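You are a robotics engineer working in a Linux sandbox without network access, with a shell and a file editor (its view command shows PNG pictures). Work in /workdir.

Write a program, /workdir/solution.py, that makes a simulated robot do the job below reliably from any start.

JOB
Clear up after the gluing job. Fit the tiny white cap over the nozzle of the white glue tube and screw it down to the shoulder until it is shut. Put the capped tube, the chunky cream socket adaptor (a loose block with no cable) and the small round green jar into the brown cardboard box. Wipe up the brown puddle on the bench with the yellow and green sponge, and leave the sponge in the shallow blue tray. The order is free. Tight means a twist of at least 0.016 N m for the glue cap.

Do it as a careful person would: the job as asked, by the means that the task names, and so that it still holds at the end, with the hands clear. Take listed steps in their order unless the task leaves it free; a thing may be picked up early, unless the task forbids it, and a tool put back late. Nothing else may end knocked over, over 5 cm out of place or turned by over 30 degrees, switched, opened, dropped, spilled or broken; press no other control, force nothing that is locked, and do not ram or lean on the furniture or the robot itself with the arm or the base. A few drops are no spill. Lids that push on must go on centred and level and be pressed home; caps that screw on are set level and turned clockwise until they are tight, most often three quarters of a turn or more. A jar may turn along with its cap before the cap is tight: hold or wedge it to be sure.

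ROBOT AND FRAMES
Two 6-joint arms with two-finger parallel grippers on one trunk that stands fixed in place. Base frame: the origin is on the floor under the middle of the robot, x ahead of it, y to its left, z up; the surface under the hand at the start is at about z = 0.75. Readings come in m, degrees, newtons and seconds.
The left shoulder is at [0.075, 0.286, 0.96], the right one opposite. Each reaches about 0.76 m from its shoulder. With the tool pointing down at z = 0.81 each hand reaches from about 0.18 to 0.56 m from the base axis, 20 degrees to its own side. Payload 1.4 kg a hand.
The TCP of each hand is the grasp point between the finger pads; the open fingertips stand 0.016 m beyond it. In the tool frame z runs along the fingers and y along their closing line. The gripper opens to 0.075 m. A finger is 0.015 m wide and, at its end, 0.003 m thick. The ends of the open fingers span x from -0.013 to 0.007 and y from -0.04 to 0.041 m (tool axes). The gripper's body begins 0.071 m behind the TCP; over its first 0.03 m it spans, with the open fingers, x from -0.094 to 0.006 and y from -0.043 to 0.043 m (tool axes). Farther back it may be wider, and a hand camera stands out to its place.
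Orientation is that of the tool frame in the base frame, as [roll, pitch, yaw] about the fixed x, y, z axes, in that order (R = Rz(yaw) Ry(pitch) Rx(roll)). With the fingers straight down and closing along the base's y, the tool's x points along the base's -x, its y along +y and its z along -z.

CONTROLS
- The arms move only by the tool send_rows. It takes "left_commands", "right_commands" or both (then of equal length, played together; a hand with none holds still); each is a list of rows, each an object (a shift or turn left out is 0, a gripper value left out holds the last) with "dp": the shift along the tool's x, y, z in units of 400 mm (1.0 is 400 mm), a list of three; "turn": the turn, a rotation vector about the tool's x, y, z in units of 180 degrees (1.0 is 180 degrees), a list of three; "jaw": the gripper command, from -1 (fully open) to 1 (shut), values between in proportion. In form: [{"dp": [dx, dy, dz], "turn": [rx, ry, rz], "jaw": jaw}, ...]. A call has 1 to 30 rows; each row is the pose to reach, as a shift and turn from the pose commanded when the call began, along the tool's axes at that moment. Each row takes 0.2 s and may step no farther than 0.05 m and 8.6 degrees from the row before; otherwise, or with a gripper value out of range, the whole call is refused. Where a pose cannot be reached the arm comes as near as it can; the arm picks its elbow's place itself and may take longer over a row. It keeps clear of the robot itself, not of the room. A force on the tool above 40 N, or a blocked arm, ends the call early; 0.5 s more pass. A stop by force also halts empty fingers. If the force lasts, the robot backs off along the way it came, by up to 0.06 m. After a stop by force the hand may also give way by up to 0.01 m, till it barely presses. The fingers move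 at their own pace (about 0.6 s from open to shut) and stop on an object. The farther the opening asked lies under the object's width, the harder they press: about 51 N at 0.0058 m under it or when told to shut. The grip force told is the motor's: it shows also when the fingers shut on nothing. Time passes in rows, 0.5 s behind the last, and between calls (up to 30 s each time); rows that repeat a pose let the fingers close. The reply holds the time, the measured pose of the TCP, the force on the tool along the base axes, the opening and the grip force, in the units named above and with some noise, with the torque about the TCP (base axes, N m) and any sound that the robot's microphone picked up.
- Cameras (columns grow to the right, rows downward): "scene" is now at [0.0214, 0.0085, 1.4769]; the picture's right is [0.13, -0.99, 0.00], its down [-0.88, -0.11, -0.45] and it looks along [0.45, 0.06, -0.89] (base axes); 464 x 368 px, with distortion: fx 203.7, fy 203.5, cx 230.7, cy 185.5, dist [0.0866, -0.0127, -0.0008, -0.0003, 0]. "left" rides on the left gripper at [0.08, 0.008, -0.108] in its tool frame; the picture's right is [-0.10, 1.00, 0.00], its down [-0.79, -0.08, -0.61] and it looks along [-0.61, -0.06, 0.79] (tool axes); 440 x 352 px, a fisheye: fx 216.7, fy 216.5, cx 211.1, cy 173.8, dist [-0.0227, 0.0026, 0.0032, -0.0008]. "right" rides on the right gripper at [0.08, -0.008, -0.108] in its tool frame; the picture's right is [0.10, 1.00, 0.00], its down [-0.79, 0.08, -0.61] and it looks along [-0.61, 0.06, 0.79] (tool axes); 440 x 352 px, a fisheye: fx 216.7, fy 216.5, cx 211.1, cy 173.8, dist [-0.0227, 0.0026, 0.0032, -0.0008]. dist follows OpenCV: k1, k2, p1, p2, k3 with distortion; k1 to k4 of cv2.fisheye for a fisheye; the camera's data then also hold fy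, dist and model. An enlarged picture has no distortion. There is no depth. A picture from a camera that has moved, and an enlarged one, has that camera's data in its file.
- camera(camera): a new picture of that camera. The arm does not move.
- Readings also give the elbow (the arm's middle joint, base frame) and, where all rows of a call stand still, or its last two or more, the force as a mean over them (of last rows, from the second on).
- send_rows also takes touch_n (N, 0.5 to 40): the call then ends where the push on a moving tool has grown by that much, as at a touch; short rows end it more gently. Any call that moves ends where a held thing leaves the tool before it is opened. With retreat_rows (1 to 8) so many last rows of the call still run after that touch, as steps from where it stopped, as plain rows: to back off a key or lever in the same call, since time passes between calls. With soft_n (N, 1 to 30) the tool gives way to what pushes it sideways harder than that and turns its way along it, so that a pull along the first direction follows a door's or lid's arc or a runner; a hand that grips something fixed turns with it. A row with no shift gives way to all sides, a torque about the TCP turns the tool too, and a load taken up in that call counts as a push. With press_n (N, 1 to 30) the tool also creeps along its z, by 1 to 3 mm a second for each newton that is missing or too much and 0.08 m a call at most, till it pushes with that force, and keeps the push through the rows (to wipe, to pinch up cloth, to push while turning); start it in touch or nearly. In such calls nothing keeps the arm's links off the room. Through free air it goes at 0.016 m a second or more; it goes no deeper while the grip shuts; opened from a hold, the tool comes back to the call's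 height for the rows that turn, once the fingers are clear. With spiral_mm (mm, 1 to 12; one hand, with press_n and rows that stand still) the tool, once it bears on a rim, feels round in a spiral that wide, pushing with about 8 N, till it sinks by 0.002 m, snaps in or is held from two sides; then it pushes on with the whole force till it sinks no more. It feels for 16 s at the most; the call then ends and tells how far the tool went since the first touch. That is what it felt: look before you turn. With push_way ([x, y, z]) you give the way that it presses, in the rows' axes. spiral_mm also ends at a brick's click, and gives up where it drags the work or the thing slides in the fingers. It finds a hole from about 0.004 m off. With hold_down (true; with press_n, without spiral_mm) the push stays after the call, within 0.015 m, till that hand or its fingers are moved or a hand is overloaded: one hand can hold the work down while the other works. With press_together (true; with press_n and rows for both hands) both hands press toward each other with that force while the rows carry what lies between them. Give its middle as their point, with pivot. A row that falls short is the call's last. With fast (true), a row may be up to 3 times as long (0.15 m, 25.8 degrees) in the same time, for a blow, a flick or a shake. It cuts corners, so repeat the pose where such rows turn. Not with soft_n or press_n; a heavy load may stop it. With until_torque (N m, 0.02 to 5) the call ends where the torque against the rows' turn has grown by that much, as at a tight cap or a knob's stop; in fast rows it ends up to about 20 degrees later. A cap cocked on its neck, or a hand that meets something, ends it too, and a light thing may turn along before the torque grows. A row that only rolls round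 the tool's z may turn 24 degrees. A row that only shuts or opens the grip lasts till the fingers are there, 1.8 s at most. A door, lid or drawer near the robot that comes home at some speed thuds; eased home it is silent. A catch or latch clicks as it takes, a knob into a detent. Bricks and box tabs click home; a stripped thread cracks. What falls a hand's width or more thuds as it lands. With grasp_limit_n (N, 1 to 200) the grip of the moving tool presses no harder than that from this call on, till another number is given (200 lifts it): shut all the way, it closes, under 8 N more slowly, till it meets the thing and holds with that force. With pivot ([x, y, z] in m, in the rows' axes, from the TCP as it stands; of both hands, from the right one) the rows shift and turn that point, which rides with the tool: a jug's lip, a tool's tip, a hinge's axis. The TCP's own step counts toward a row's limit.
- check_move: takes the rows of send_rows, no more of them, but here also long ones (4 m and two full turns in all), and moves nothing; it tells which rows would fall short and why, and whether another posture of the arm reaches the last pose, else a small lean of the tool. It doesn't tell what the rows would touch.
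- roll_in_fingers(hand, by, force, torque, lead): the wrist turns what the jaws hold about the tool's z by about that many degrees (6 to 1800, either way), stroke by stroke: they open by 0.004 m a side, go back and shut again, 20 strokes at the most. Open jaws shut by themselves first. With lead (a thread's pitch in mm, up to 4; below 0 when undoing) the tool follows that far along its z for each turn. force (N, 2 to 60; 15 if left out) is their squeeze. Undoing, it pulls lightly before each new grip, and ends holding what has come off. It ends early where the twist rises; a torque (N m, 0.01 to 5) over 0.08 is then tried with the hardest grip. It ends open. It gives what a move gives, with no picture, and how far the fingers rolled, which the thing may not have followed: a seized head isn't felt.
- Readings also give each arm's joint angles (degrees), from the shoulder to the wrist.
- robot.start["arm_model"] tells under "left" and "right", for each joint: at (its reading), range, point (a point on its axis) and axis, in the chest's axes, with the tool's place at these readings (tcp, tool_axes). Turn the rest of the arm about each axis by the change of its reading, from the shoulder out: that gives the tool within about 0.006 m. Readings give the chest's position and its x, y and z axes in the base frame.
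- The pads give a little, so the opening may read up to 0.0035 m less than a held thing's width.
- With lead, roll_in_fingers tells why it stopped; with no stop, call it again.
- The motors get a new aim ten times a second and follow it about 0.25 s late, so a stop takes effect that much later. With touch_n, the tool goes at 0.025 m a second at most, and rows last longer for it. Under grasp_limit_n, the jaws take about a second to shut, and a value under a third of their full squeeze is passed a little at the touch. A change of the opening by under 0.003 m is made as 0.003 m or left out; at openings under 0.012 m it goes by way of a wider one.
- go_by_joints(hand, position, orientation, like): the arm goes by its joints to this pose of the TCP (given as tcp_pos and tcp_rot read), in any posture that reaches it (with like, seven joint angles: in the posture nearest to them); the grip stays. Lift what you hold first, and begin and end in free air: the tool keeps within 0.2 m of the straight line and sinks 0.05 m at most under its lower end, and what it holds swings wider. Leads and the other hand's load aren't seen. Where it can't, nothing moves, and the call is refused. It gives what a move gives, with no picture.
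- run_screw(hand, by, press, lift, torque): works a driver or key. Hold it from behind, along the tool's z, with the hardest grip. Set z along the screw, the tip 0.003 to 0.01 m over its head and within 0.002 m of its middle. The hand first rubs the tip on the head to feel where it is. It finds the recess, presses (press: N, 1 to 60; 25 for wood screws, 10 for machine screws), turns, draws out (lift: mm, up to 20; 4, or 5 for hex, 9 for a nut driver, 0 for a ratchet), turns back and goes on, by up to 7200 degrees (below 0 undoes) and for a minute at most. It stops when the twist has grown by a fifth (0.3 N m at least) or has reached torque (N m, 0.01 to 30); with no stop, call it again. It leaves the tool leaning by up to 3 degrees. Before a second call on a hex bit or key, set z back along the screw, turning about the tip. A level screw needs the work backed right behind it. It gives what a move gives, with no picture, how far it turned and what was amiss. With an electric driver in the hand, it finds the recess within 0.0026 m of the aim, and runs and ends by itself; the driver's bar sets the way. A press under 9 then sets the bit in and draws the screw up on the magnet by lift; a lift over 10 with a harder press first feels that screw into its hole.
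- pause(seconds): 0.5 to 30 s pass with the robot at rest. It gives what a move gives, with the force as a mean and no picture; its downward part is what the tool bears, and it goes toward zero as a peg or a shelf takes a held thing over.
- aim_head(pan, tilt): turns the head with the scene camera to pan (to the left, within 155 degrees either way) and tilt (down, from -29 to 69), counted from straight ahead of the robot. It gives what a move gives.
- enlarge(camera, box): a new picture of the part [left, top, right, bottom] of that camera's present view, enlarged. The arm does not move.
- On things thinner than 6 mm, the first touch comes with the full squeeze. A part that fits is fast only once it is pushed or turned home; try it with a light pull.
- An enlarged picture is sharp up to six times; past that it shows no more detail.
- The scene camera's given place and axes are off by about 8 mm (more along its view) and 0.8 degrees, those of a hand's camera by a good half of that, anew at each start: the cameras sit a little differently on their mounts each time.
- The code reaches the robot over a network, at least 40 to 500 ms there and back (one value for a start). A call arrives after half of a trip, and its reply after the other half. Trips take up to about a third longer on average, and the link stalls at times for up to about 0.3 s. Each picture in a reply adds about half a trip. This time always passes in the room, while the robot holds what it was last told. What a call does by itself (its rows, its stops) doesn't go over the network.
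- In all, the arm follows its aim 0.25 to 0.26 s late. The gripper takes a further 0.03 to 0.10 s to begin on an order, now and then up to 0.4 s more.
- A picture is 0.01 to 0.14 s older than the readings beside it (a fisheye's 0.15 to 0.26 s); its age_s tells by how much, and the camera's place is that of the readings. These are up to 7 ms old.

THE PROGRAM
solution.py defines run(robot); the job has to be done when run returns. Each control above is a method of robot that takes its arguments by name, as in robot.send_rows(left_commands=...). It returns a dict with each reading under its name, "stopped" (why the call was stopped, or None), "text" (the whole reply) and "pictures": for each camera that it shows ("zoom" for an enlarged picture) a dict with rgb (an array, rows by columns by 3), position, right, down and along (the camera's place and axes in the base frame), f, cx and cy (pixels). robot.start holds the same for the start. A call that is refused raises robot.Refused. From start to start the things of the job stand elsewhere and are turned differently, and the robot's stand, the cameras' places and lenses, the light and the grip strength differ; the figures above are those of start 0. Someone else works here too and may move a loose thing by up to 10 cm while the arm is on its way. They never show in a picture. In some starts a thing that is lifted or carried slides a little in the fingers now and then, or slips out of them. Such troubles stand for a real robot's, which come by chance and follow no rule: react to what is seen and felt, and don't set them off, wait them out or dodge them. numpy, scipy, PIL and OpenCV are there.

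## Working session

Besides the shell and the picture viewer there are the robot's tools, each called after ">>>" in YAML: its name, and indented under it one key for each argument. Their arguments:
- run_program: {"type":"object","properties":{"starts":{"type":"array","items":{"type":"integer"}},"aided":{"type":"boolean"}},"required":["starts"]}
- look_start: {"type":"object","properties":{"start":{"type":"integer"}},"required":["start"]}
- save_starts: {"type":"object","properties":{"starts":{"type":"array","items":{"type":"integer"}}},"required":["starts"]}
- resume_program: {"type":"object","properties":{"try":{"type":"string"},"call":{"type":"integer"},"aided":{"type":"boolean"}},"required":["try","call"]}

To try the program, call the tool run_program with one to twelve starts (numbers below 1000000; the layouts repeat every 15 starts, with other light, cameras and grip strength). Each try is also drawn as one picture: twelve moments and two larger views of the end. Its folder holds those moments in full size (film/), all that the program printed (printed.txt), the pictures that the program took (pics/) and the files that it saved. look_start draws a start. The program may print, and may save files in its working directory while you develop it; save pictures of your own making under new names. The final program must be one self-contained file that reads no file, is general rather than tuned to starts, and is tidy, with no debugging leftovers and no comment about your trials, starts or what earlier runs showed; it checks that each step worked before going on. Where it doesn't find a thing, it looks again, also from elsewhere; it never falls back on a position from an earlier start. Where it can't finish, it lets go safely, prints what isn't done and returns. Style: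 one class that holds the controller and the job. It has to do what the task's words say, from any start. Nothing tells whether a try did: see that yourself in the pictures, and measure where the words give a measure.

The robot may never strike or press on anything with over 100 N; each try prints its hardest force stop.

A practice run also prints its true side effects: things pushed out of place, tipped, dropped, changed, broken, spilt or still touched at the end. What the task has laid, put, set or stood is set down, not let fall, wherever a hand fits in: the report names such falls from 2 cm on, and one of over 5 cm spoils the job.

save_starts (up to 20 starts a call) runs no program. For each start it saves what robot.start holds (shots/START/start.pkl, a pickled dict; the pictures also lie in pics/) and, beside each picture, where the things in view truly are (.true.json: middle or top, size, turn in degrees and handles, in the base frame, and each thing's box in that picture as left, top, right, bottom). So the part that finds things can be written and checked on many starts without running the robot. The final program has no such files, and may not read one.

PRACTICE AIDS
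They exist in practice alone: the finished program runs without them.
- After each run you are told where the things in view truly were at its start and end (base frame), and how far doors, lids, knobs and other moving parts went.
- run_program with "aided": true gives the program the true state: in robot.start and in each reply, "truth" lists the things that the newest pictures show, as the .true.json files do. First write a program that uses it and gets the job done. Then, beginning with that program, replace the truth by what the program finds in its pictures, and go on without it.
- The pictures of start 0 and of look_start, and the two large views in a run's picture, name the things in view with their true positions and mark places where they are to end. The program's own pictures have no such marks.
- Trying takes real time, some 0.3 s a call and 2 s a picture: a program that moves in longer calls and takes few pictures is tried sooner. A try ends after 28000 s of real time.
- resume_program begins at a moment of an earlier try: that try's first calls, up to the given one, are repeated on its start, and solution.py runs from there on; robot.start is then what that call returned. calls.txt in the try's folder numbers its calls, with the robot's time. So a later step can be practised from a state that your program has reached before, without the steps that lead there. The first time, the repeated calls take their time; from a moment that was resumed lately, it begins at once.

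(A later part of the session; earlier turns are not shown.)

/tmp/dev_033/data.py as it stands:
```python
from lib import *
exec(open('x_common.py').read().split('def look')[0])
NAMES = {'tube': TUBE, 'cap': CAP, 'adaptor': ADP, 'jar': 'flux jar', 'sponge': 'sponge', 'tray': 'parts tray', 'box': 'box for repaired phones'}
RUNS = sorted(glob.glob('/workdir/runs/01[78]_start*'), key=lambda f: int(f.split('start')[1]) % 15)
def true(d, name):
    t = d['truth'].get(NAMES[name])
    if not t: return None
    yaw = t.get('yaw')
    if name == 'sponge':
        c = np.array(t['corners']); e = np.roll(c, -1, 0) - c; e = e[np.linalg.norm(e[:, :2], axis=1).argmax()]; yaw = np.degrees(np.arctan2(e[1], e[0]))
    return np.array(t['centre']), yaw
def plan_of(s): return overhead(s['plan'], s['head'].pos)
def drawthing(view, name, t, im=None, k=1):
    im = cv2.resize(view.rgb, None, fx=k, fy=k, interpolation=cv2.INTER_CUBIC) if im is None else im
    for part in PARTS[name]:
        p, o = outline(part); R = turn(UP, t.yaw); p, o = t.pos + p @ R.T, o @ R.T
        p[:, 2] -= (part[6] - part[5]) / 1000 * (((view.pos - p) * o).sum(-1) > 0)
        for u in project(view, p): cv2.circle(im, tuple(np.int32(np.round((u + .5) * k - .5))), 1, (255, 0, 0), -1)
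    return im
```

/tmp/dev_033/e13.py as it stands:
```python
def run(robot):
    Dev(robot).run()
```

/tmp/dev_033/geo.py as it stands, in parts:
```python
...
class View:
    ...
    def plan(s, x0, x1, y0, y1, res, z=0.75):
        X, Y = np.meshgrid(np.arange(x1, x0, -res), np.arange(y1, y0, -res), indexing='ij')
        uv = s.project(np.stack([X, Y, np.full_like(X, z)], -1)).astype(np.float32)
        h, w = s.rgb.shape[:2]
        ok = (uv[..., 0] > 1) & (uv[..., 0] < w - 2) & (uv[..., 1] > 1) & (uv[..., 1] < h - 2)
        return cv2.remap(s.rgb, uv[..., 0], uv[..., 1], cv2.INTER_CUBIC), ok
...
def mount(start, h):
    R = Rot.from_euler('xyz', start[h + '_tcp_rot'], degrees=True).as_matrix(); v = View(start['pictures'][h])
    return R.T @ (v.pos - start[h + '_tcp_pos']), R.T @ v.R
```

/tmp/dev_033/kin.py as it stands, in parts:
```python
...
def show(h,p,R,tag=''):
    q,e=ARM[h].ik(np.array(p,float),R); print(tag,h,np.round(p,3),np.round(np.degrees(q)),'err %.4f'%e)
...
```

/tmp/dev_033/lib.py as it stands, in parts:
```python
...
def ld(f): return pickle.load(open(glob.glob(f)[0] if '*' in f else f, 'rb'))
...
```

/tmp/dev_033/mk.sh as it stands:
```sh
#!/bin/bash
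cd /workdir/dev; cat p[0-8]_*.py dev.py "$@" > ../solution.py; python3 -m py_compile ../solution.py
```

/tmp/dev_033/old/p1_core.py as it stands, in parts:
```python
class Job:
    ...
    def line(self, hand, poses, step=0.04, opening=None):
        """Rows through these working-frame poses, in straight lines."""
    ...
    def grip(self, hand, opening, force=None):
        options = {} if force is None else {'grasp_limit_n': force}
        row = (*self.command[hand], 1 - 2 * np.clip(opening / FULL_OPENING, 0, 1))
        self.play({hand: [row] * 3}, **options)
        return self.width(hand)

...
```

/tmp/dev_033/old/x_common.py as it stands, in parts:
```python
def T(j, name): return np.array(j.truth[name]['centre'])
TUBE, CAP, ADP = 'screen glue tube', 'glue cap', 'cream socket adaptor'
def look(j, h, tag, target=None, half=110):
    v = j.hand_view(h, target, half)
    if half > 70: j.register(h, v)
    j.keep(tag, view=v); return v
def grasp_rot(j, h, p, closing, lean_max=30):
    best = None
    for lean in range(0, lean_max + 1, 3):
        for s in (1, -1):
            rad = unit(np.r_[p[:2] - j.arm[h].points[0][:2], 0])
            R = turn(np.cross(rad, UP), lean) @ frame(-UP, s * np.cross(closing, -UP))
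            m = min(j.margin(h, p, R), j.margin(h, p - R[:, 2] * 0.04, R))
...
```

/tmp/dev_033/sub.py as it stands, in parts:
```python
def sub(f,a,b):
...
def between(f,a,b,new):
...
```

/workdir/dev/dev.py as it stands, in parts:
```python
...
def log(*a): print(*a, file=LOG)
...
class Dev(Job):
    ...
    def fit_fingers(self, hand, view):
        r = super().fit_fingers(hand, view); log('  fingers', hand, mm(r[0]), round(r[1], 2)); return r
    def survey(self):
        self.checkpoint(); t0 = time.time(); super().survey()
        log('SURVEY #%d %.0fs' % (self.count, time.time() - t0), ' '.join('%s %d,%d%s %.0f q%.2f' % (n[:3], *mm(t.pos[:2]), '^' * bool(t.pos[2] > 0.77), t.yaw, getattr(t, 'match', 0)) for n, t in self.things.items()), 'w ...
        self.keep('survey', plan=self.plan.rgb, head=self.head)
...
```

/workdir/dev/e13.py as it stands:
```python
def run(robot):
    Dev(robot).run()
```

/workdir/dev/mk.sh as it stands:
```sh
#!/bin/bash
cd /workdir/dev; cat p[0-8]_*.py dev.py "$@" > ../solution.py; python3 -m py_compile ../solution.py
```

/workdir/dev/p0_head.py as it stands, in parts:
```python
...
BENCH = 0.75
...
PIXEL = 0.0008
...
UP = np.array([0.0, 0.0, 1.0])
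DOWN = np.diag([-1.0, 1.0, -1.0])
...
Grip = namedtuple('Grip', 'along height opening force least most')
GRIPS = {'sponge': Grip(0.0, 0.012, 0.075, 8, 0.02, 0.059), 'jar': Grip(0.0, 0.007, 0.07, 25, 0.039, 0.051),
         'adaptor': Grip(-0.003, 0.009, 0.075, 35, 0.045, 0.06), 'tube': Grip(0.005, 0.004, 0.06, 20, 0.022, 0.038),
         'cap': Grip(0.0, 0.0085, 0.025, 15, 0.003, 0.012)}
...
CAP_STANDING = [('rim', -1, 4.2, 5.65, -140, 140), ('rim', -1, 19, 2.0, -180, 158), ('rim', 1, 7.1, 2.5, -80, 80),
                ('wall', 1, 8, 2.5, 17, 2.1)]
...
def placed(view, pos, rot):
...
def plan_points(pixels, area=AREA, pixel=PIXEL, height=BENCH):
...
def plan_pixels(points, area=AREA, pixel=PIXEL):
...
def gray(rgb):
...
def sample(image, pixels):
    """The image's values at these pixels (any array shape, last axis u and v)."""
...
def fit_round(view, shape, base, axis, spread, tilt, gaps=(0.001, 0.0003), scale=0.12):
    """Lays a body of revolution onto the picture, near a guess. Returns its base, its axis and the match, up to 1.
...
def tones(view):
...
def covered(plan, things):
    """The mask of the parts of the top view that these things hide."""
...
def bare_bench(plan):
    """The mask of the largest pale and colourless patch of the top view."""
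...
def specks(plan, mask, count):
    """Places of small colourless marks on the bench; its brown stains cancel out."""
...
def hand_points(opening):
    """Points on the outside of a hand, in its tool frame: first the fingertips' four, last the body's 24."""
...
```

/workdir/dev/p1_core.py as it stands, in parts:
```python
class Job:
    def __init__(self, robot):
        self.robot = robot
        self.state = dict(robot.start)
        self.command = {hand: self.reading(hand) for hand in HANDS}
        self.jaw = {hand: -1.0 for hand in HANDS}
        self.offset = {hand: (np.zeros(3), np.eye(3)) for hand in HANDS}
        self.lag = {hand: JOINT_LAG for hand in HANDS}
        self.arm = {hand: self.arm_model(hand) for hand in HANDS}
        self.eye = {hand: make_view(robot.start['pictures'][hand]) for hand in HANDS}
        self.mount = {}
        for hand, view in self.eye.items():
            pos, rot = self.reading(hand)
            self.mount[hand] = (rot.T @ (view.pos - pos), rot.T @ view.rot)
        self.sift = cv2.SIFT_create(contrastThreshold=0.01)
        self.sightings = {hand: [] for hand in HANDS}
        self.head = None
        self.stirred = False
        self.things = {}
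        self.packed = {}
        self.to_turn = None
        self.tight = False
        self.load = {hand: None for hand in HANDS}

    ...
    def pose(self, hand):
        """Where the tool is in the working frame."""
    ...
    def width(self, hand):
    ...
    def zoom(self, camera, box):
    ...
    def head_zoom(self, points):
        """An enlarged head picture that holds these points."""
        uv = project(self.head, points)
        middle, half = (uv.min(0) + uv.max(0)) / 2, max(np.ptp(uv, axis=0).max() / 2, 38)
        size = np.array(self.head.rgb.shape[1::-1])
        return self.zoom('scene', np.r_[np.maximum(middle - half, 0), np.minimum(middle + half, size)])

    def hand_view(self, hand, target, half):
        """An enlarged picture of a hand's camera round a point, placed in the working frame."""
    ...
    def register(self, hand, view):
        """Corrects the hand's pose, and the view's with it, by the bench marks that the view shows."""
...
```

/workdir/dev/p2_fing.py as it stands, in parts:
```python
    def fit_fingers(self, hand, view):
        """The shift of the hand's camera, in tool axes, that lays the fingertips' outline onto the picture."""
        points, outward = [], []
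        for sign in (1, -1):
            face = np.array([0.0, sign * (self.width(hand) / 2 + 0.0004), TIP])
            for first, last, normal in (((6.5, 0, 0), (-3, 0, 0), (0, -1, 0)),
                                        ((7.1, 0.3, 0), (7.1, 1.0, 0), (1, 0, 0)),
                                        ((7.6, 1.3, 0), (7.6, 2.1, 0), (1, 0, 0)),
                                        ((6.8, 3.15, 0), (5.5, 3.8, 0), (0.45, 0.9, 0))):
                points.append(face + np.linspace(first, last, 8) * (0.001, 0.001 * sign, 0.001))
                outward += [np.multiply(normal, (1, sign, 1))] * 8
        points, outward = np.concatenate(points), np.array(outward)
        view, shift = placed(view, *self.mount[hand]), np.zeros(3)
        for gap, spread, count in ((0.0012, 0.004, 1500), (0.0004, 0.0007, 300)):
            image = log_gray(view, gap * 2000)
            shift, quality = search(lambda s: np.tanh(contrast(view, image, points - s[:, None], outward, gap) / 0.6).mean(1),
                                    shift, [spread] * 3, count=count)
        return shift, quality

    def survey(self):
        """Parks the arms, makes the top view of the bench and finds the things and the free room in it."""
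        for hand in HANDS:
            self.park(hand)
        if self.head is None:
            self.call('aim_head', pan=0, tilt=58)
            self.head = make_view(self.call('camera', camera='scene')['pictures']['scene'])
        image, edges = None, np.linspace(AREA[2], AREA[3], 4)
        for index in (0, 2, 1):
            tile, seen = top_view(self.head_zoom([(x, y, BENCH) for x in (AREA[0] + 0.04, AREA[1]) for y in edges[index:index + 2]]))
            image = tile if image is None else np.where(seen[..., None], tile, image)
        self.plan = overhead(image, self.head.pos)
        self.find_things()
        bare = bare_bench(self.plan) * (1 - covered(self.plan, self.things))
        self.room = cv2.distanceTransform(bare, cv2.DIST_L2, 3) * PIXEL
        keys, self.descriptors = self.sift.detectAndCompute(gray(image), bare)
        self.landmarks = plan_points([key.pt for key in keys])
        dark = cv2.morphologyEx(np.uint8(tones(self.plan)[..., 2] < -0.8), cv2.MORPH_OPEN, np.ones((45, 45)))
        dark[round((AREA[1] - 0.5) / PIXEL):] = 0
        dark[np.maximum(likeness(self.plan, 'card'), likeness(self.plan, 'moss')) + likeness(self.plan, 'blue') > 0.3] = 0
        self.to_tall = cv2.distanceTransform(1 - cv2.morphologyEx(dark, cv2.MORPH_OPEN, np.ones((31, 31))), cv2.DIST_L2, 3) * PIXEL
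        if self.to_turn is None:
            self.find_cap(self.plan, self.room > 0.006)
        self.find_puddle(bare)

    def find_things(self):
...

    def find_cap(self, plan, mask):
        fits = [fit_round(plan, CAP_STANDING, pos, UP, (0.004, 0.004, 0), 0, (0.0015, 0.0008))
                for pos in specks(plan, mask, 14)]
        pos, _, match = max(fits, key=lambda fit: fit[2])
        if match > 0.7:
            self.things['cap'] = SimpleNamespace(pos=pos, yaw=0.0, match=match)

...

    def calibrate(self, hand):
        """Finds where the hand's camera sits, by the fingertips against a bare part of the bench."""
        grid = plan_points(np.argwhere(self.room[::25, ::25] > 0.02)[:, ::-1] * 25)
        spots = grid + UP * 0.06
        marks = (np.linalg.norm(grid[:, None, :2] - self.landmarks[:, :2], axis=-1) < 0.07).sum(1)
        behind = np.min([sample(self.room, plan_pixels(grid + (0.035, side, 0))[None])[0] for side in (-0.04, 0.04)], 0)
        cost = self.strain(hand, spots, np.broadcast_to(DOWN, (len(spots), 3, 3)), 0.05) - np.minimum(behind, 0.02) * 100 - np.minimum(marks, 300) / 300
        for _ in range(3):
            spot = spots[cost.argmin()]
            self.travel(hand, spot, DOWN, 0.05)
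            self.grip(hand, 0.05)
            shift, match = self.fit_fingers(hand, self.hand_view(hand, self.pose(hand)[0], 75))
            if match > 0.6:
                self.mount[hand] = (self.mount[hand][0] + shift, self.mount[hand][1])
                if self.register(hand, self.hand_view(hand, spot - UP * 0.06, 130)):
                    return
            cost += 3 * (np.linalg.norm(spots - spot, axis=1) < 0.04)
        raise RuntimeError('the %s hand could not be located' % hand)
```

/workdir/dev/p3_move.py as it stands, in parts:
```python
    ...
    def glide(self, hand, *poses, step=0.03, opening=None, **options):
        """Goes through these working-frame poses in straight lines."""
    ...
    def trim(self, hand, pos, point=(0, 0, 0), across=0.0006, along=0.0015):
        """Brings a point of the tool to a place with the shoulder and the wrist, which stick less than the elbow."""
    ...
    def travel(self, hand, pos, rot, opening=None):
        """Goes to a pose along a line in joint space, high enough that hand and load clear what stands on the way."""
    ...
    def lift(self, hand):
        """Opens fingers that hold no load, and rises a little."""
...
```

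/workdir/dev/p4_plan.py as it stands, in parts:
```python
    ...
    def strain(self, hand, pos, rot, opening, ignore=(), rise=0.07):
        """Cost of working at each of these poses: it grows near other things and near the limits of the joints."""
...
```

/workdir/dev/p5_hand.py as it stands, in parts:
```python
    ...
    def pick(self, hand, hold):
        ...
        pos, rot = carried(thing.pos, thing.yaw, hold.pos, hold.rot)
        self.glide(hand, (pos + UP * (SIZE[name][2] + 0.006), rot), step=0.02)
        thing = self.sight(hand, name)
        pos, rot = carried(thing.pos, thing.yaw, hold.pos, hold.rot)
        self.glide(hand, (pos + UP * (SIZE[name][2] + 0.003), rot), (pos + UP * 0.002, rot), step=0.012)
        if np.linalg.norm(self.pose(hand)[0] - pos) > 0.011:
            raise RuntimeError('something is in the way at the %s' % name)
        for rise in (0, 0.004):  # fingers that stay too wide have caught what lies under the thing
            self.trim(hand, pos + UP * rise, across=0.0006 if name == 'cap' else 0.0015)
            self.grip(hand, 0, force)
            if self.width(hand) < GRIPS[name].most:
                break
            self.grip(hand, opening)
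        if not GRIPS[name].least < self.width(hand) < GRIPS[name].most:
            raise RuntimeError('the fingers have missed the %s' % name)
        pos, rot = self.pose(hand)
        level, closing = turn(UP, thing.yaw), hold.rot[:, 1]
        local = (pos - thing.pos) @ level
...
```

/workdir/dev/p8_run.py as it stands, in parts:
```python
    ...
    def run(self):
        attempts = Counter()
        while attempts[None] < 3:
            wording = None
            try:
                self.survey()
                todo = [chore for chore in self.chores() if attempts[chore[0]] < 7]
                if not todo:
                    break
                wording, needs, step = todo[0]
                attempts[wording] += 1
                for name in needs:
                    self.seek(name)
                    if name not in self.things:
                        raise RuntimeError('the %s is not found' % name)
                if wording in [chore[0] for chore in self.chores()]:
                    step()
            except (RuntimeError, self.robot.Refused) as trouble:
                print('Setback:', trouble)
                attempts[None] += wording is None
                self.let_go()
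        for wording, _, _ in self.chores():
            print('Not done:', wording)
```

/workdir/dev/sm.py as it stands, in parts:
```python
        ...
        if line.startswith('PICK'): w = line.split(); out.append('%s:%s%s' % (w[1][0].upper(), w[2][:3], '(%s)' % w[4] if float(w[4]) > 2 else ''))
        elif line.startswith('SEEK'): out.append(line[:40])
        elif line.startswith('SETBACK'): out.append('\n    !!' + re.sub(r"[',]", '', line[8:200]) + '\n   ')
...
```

View /tmp/a.png

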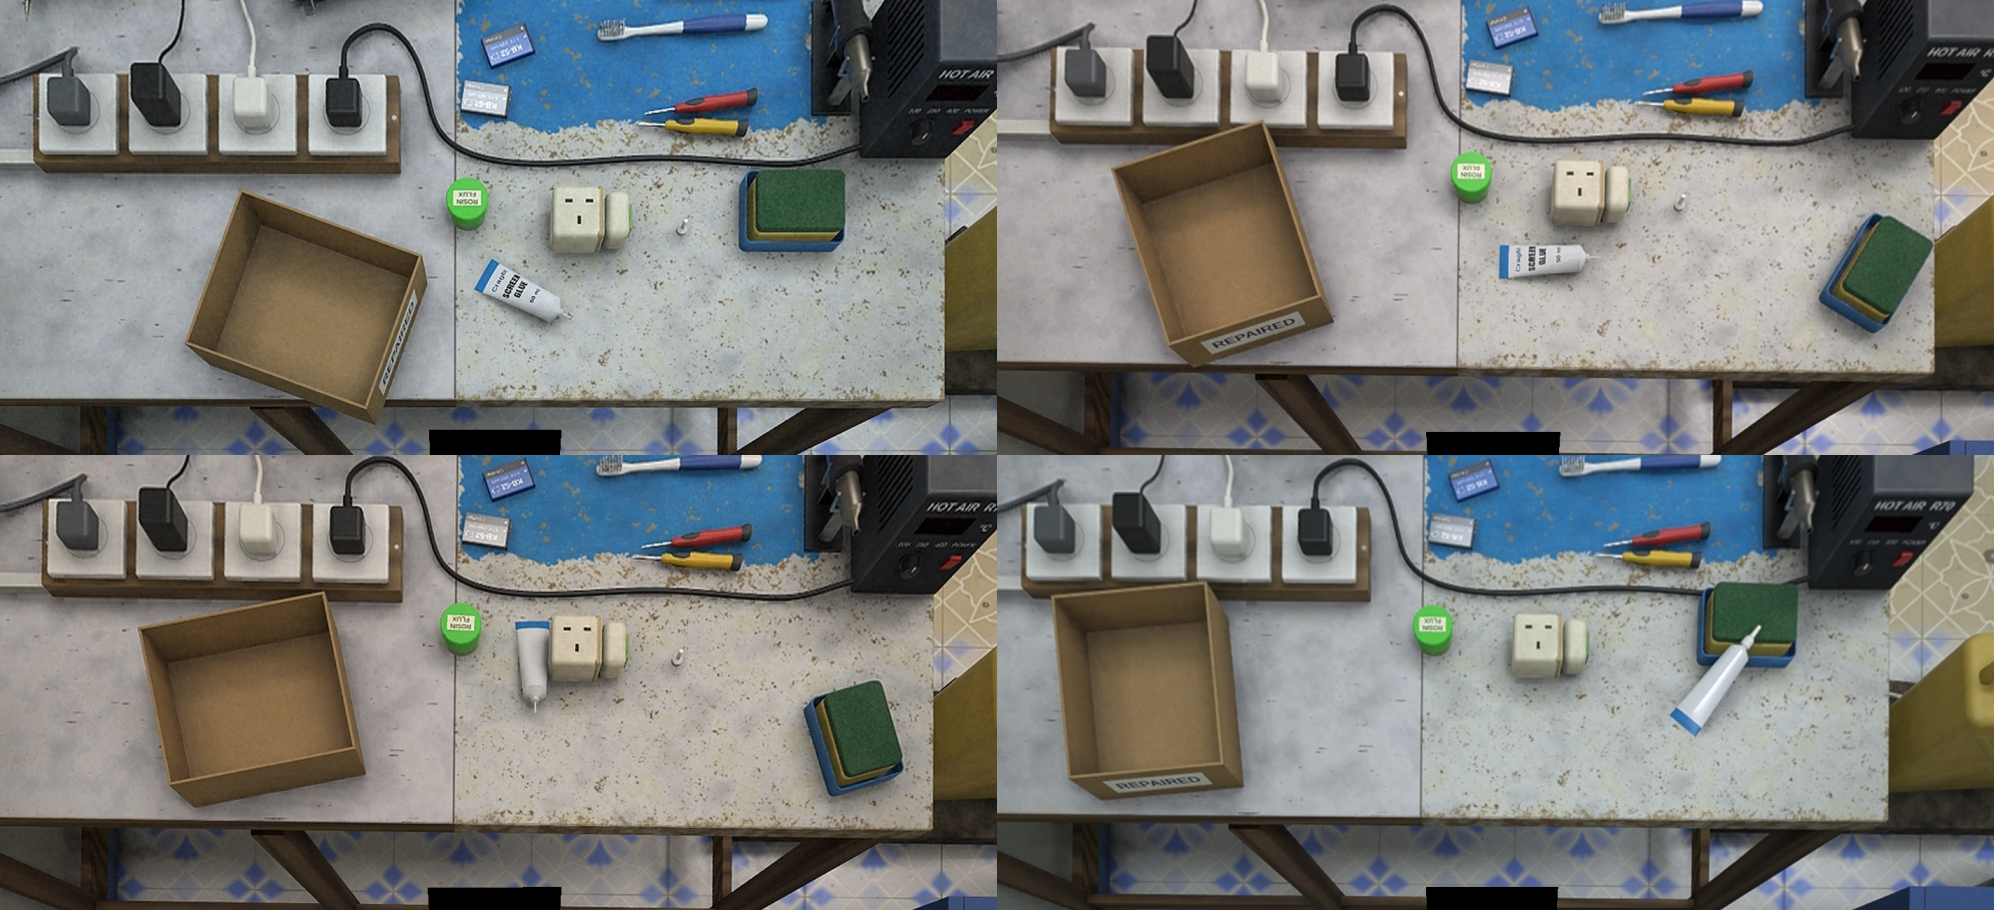

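```bash
cd /workdir/dev; cat > t13.py <<'E'
from data import *
sift = cv2.SIFT_create(contrastThreshold=0.01)
for f in ['041_start42/k076_survey.pkl', '041_start31/k076_survey.pkl', '041_start34/k107_survey.pkl', '041_start32/k197_survey.pkl']:
    s = ld('/workdir/runs/' + f); plan = plan_of(s)
    things = {k: v for k, v in s['things'].items() if k != 'cap'}
    bare = bare_bench(plan) * (1 - covered(plan, things))
    keys = sift.detect(gray(plan.rgb), bare); P = plan_points([k.pt for k in keys]); r = np.array([k.response for k in keys]); sz = np.array([k.size for k in keys])
    for nm, m in (('plain', P[:, 1] > 0.14), ('speck', P[:, 1] < 0.02)): print(f, nm, m.sum(), np.percentile(r[m], (25, 50, 75, 90)).round(3), (r[m] > 0.02).sum())
    room = cv2.distanceTransform(bare, cv2.DIST_L2, 3) * PIXEL
    sp = specks(plan, room > 0.006, 14)
    print(' cap', s['truth'][NAMES['cap']]['centre'], [(tuple(np.int32(p[:2] * 1000).tolist()), round(fit_round(plan, CAP_STANDING, p, UP, (0.004, 0.004, 0), 0, (0.0015, 0.0008))[2], 2)) for p in sp[:8]])
E
python3 t13.py; grep -n "SURVEY\|SEEK\|SETBACK" ../runs/041_start31/log.txt | cut -c1-260
```

```text
041_start42/k076_survey.pkl plain 1390 [0.004 0.004 0.006 0.011] 38
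041_start42/k076_survey.pkl speck 5524 [0.005 0.009 0.017 0.029] 1068
 cap [0.45, -0.22, 0.76] [((524, -282), 0.51), ((539, 35), 0.46), ((461, -530), 0.59), ((485, -533), 0.39), ((528, -164), 0.4), ((529, 5), 0.45), ((527, -243), 0.43), ((559, 61), 0.31)]
041_start31/k076_survey.pkl plain 134 [0.004 0.005 0.01  0.016] 10
041_start31/k076_survey.pkl speck 4805 [0.005 0.008 0.013 0.022] 582
 cap [0.5, -0.22, 0.76] [((484, -525), 0.34), ((551, -249), 0.42), ((565, 25), 0.47), ((585, 52), 0.38), ((553, -167), 0.4), ((552, -151), 0.44), ((467, -515), 0.35), ((557, 6), 0.46)]
041_start34/k107_survey.pkl plain 582 [0.004 0.005 0.007 0.012] 21
041_start34/k107_survey.pkl speck 5045 [0.005 0.009 0.017 0.028] 956
 cap [0.5, -0.22, 0.76] [((521, -57), 0.51), ((521, -38), 0.47), ((437, -49), 0.38), ((535, -47), 0.2), ((568, 34), 0.45), ((488, -524), 0.37), ((483, -212), 0.92), ((551, -240), 0.4)]
041_start32/k197_survey.pkl plain 266 [0.004 0.005 0.01  0.015] 21
041_start32/k197_survey.pkl speck 4126 [0.005 0.007 0.012 0.02 ] 402
 cap [0.503, -0.291, 0.788] [((412, -240), 0.33), ((427, -221), 0.24), ((552, -231), 0.41), ((503, -483), 0.34), ((413, -214), 0.35), ((497, -504), 0.29), ((568, 67), 0.51), ((588, 93), 0.31)]
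5:SURVEY #9 17s jar 506,17 -7 q0.85 spo 338,-313 27 q0.94 tra 402,-438 149 q0.79 box 420,286 18 q0.80 tub 484,-114^ 269 q0.83 ada 484,-114 269 q0.00 cap 483,-218 0 q0.86 wet 6370 packed []
47:SURVEY #51 15s jar 506,17 -15 q0.85 spo 402,-439 149 q0.85 tra 403,-437 149 q0.80 box 420,286 18 q0.80 tub 484,-114^ 269 q0.83 ada 484,-114 269 q0.00 cap 483,-218 0 q0.86 wet 0 packed []
64:SETBACK #64 ['close_tube', '<genexpr>', 'within_reach', 'put_on_bench', 'travel', 'glide', 'play'] the right hand stopped: stopped in row 11 (right hand): the held thing left 
75:SURVEY #76 7s jar 506,17 8 q0.85 spo 402,-439 149 q0.86 tra 403,-437 149 q0.81 box 420,286 18 q0.81 tub 419,-69 270 q0.83 ada 486,-117 269 q0.49 wet 0 packed []
99:SEEK cap False
127:SURVEY #131 11s jar 506,17 6 q0.85 spo 402,-439 149 q0.86 tra 403,-437 149 q0.80 box 420,286 18 q0.80 tub 361,-40 269 q0.84 ada 486,-117 269 q0.49 wet 0 packed []
146:SEEK cap True
161:SETBACK #165 ['close_tube', 'pick', 'pick', 'glide', 'play'] the left hand stopped: stopped in row 3 (left hand): the held thing left the
169:SURVEY #174 8s jar 506,17 15 q0.85 spo 402,-439 149 q0.86 tra 403,-437 149 q0.81 box 420,286 18 q0.81 tub 359,-33 277 q0.84 ada 486,-117 269 q0.49 wet 0 packed []
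188:SEEK cap False
229:SETBACK #233 ['close_tube', 'screw_cap', 'screw_cap', 'take_collar', 'grip', 'play'] the right hand stopped: stopped in row 3 (right hand): the held thing left t
249:SURVEY #254 5s jar 506,17 14 q0.85 spo 402,-439 149 q0.85 tra 403,-437 149 q0.80 box 420,286 18 q0.80 tub 378,79 -1 q0.54 ada 486,-117 269 q0.49 wet 0 packed []
294:SETBACK #297 ['close_tube', 'screw_cap', 'screw_cap', 'take_collar', 'face_cap', 'face_cap', 'sight_tube', 'fit_held'] the tube or its cap is not seen where it should be
313:SURVEY #317 5s jar 506,17 15 q0.84 spo 402,-439 149 q0.86 tra 403,-437 149 q0.80 box 420,286 18 q0.81 tub 379,19 -0 q0.46 ada 486,-117 269 q0.49 wet 0 packed []
378:SETBACK #379 ['close_tube', 'screw_cap', 'screw_cap', 'take_collar'] the cap is not on the nozzle
```

```bash
cd /workdir/dev; cat > t13.py <<'E'
from data import *
ims = []
for f in ['041_start42/k076_survey.pkl', '041_start31/k076_survey.pkl', '041_start31/k051_survey.pkl']:
    s = ld('/workdir/runs/' + f); plan = plan_of(s)
    things = {k: v for k, v in s['things'].items() if k != 'cap'}
    bare = bare_bench(plan) * (1 - covered(plan, things))
    room = cv2.distanceTransform(bare, cv2.DIST_L2, 3) * PIXEL
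    mask = room > 0.006
    shade = cv2.GaussianBlur(tones(plan) @ np.float32((1.2, 1.2, 1)), (0, 0), 0.8)
    level = np.uint8(np.clip(170 + 100 * shade, 0, 255))
    relief = np.float32(level) - cv2.medianBlur(level, 31)
    strength = cv2.GaussianBlur(np.maximum(relief, 0), (0, 0), 5) * cv2.GaussianBlur(np.maximum(-relief, 0), (0, 0), 5)
    c = np.int32(plan_pixels(np.array(s['truth'][NAMES['cap']]['centre'])))
    sl = np.s_[c[1] - 110:c[1] + 110, c[0] - 200:c[0] + 130]
    ims += [plan.rgb[sl] * (0.5 + 0.5 * mask[sl][..., None]), level[sl], np.clip(strength[sl] * 4, 0, 255)]
show([np.uint8(i) for i in ims], 3, 1.5)
E
python3 t13.py
```

```text
(no output)
```

View /tmp/a.png

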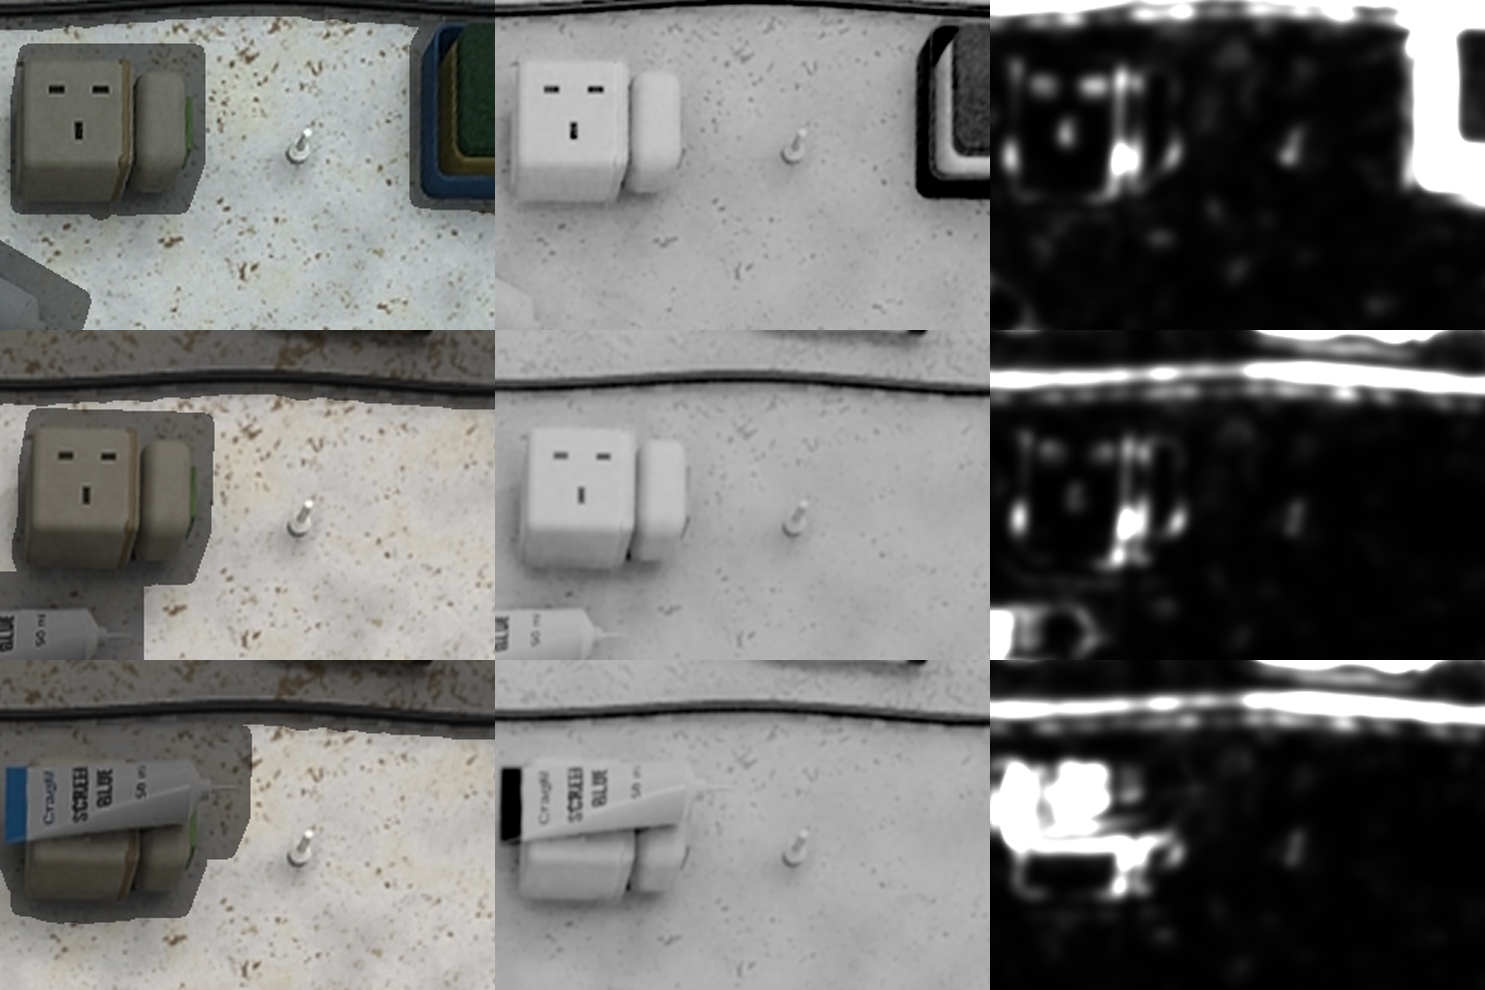

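```bash
cd /workdir/dev; cat > t13.py <<'E'
from data import *
def specks2(plan, mask, count, mode):
    shade = cv2.GaussianBlur(tones(plan) @ np.float32((1.2, 1.2, 1)), (0, 0), 0.8)
    level = np.uint8(np.clip(170 + 100 * shade, 0, 255))
    relief = (np.float32(level) - cv2.medianBlur(level, 31)) * mask
    if mode == 0: strength = cv2.GaussianBlur(np.maximum(relief, 0), (0, 0), 5) * cv2.GaussianBlur(np.maximum(-relief, 0), (0, 0), 5)
    elif mode == 1:
        relief = np.clip(relief, -25, 25); strength = cv2.GaussianBlur(np.maximum(relief - 4, 0), (0, 0), 5) * cv2.GaussianBlur(np.maximum(-relief - 6, 0), (0, 0), 5)
    else:
        relief = np.clip(relief, -25, 25); strength = cv2.GaussianBlur(np.maximum(relief, 0), (0, 0), 5) * cv2.GaussianBlur(np.maximum(-relief, 0), (0, 0), 5)
    found = []
    for _ in range(count):
        row, col = np.unravel_index(strength.argmax(), strength.shape)
        found.append(plan_points((col, row)))
        cv2.circle(strength, (int(col), int(row)), 20, 0.0, -1)
    return np.array(found)
R = []; seen = set()
for f in sorted(glob.glob('/workdir/runs/0[234]*/k*_survey.pkl')):
    s = ld(f)
    if 'things' not in s: continue
    t = s['truth'].get(NAMES['cap'])
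    c = np.array(t['centre']) if t else s['things']['cap'].pos if 'cap' in s['things'] else None
    if c is None or c[2] > 0.762 or (t and (t.get('tilt') or 0) > 5): continue
    key = (f.split('/')[-2].split('_')[1], tuple(np.round(s['things']['tube'].pos[:2], 2)) if 'tube' in s['things'] else 0, len(s['things']))
    if key in seen: continue
    seen.add(key)
    plan = plan_of(s); things = {k: v for k, v in s['things'].items() if k != 'cap'}
    room = cv2.distanceTransform(bare_bench(plan) * (1 - covered(plan, things)), cv2.DIST_L2, 3) * PIXEL
    r = []
    for mode in range(3):
        d = np.linalg.norm((specks2(plan, room > 0.006, 40, mode) - c)[:, :2], axis=1); k = np.flatnonzero(d < 0.028); r.append(k[0] if len(k) else 99)
    R.append(r)
    if max(r) > 3: print(f[14:], r)
print(len(R), np.sort(R, 0)[-8:].T)
E
time python3 t13.py
```

```text
026_start0/k067_survey.pkl [np.int64(3), np.int64(4), np.int64(4)]
041_start31/k009_survey.pkl [np.int64(4), np.int64(1), np.int64(3)]
041_start31/k076_survey.pkl [np.int64(4), np.int64(2), np.int64(4)]
041_start31/k131_survey.pkl [np.int64(5), np.int64(2), np.int64(4)]
041_start31/k174_survey.pkl [np.int64(4), np.int64(2), np.int64(4)]
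041_start31/k254_survey.pkl [np.int64(4), np.int64(2), np.int64(4)]
041_start34/k107_survey.pkl [np.int64(5), np.int64(4), np.int64(4)]
041_start37/k009_survey.pkl [np.int64(4), np.int64(2), np.int64(2)]
041_start42/k128_survey.pkl [np.int64(6), np.int64(5), np.int64(6)]
044_start31/k131_survey.pkl [np.int64(4), np.int64(2), np.int64(4)]
59 [[4 4 4 4 4 5 5 6]
 [2 2 2 3 3 4 4 5]
 [4 4 4 4 4 4 4 6]]
real	0m18.021s
user	0m17.018s
sys	0m0.619s
```

```bash
cd /workdir/dev; cp -r /workdir/dev /tmp/dev_045; cat > ed.py <<'E'
from sub import *
sub('p0_head.py', """    relief = np.float32(level) - cv2.medianBlur(level, 31)
    strength = cv2.GaussianBlur(np.maximum(relief, 0), (0, 0), 5) * cv2.GaussianBlur(np.maximum(-relief, 0), (0, 0), 5) * mask
""", """    relief = np.clip(np.float32(level) - cv2.medianBlur(level, 31), -25, 25) * mask
    strength = np.multiply(*[cv2.GaussianBlur(np.maximum(part, 0), (0, 0), 5) for part in (relief - 4, -relief - 6)])
""")
sub('p0_head.py', "'tube': Grip(0.005, 0.004, 0.06, 20, 0.022, 0.038)", "'tube': Grip(0.005, 0.001, 0.046, 20, 0.022, 0.038)")
sub('p1_core.py', "        return self.zoom('scene', np.r_[np.maximum(middle - half, 0), np.minimum(middle + half, size)])",
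 "        view = self.zoom('scene', np.r_[np.maximum(middle - half, 0), np.minimum(middle + half, size)])\n        return placed(view, self.head.pos, view.rot)")
sub('p1_core.py', "        self.head = None\n", "        self.head = None\n        self.gauged = False\n")
sub('p2_fing.py', "self.width(hand) / 2 + 0.0004", "self.width(hand) / 2 + 0.0001")
sub('p2_fing.py', "        self.landmarks = plan_points([key.pt for key in keys])\n", "        self.landmarks = plan_points([key.pt for key in keys])\n        self.boldness = np.array([key.response for key in keys]) ** 2\n")
sub('p2_fing.py', "        if self.to_turn is None:\n            self.find_cap(self.plan, self.room > 0.006)", "        if not self.tight:\n            self.find_cap(self.plan, self.room > 0.006, cap)")
sub('p2_fing.py', "        self.find_things()\n", "        cap = self.things.get('cap')\n        self.find_things()\n")
sub('p2_fing.py', """    def find_cap(self, plan, mask):
        fits = [fit_round(plan, CAP_STANDING, pos, UP, (0.004, 0.004, 0), 0, (0.0015, 0.0008))
                for pos in specks(plan, mask, 14)]
""", """    def find_cap(self, plan, mask, old=None):
        fits = [fit_round(plan, CAP_STANDING, pos, UP, (0.004, 0.004, 0), 0, (0.0015, 0.0008))
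                for pos in specks(plan, mask, 14) + ([old.pos] if old else [])]
""")
between('p2_fing.py', "    def calibrate(self, hand):", None, '''    def calibrate(self, hand):
        """Finds where the hand's camera sits, by the fingertips against a free part of the bench that is rich in marks."""
        grid = plan_points(np.argwhere(self.room[::25, ::25] > 0.03)[:, ::-1] * 25)
        marks = (np.linalg.norm(grid[:, None, :2] - self.landmarks[:, :2], axis=-1) < 0.06) @ self.boldness
        behind = np.min([sample(self.room, plan_pixels(grid + (0.035, side, 0))[None])[0] for side in (-0.04, 0.04)], 0)
        cost = self.strain(hand, grid + UP * 0.022, np.broadcast_to(DOWN, (len(grid), 3, 3)), 0.07, rise=0.04)
        cost -= 100 * np.minimum(behind, 0.02) + 12 * np.minimum(marks / marks.max(), 0.4)
        for _ in range(4):
            spot = grid[cost.argmin()]
            self.travel(hand, spot + UP * 0.06, DOWN, 0.05)
            self.grip(hand, 0.05)
            shift, match = self.fit_fingers(hand, self.hand_view(hand, self.pose(hand)[0], 75))
            if match > 0.6:
                self.mount[hand] = (self.mount[hand][0] + shift, self.mount[hand][1])
                if self.register(hand, self.hand_view(hand, spot, 130)):
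                    return spot
            cost += 3 * (np.linalg.norm(grid - spot, axis=1) < 0.05)
        raise RuntimeError('the %s hand could not be located' % hand)

    def gauge(self, hand):
        """Corrects the head camera's height, which sets the scale of the top view, by a light touch of the bench."""
        spot = self.calibrate(hand)
        self.glide(hand, (spot + UP * 0.03, DOWN), step=0.015)
        self.glide(hand, (spot + UP * 0.005, DOWN), step=0.005)
        view = self.hand_view(hand, spot, 130)
        located, (pos, rot) = self.register(hand, view), self.pose(hand)
        self.lift(hand)
        if not located:
            raise RuntimeError('the %s hand could not be located' % hand)
        tips = (pos + hand_points(self.width(hand))[:4] @ rot.T)[:, 2].min() - 0.001
        scale = np.clip((view.pos[2] - tips) / (view.pos[2] - BENCH), 0.96, 1.04)
        self.head.pos = np.r_[self.head.pos[:2], BENCH + (self.head.pos[2] - BENCH) * scale]
        self.sightings[hand], self.gauged = [], True
''')
sub('p5_hand.py', """            self.trim(hand, pos + UP * rise, across=0.0006 if name == 'cap' else 0.0015)
""", """            self.trim(hand, pos + UP * (rise + 0.003 * (name == 'tube')), across=0.0006 if name == 'cap' else 0.0015)
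            if name == 'tube' and not rise:  # it is widest so low down that the fingertips must rest on what it lies on
                self.glide(hand, (pos - UP * 0.006, rot), step=0.004)
""")
sub('p8_run.py', "                self.survey()\n", "                self.survey()\n                if not self.gauged:\n                    self.gauge('right')\n                    continue\n")
sub('dev.py', "    def survey(self):", """    def gauge(self, hand):
        z = self.head.pos[2]; super().gauge(hand); log('GAUGE', '%.1f%%' % (100 * (self.head.pos[2] - z) / (z - BENCH)))
    def survey(self):""")
sub('sm.py', "elif line.startswith('SEEK'): out.append(line[:40])", "elif line.startswith(('SEEK', 'GAUGE')): out.append(line[:40])")
E
python3 ed.py; ./mk.sh e13.py; cat > t14.py <<'E'
from data import *
j = Job.__new__(Job); R = []; seen = set()
for f in sorted(glob.glob('/workdir/runs/0[34]*/k*_survey.pkl')):
    s = ld(f)
    if 'things' not in s: continue
    t = s['truth'].get(NAMES['cap'])
    if not t: continue
    c = np.array(t['centre']); standing = c[2] < 0.762 and (t.get('tilt') or 0) < 5
    key = (f.split('/')[-2].split('_')[1], standing, 'adaptor' in s['things'] and 'tube' in s['things'] and s['things']['tube'].pos[2] > 0.77)
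    if key in seen: continue
    seen.add(key)
    plan = plan_of(s); things = {k: v for k, v in s['things'].items() if k != 'cap'}
    room = cv2.distanceTransform(bare_bench(plan) * (1 - covered(plan, things)), cv2.DIST_L2, 3) * PIXEL
    fits = [fit_round(plan, CAP_STANDING, pos, UP, (0.004, 0.004, 0), 0, (0.0015, 0.0008)) for pos in specks(plan, room > 0.006, 14)]
    good = [q for p, a, q in fits if np.linalg.norm((p - c)[:2]) < 0.028 and standing]; bad = [q for p, a, q in fits if not (np.linalg.norm((p - c)[:2]) < 0.028 and standing)]
    R.append((max(good, default=0) if standing else 1, max(bad)))
    if R[-1][0] < 0.78 or R[-1][1] > 0.62: print(f[14:], standing, np.round(R[-1], 2))
print(len(R), np.min(R, 0), np.max(R, 0))
E
time python3 t14.py
```

```text
034_start10/k045_survey.pkl True [0.88 0.63]
034_start10/k072_survey.pkl True [0.88 0.63]
034_start10/k262_survey.pkl False [1.   0.63]
034_start14/k045_survey.pkl True [0.89 0.63]
034_start14/k067_survey.pkl True [0.9  0.63]
034_start14/k299_survey.pkl False [1.   0.63]
041_start34/k051_survey.pkl True [0.92 0.65]
041_start34/k079_survey.pkl True [0.91 0.65]
60 [0.7829 0.4191] [1.     0.6468]
real	2m36.451s
user	5m2.546s
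sys	0m0.907s
```

```bash
cd /workdir/dev; sed -i 's/if match > 0.7:/if match > 0.72:/' p2_fing.py; ./mk.sh e13.py
```

```text
(no output)
```

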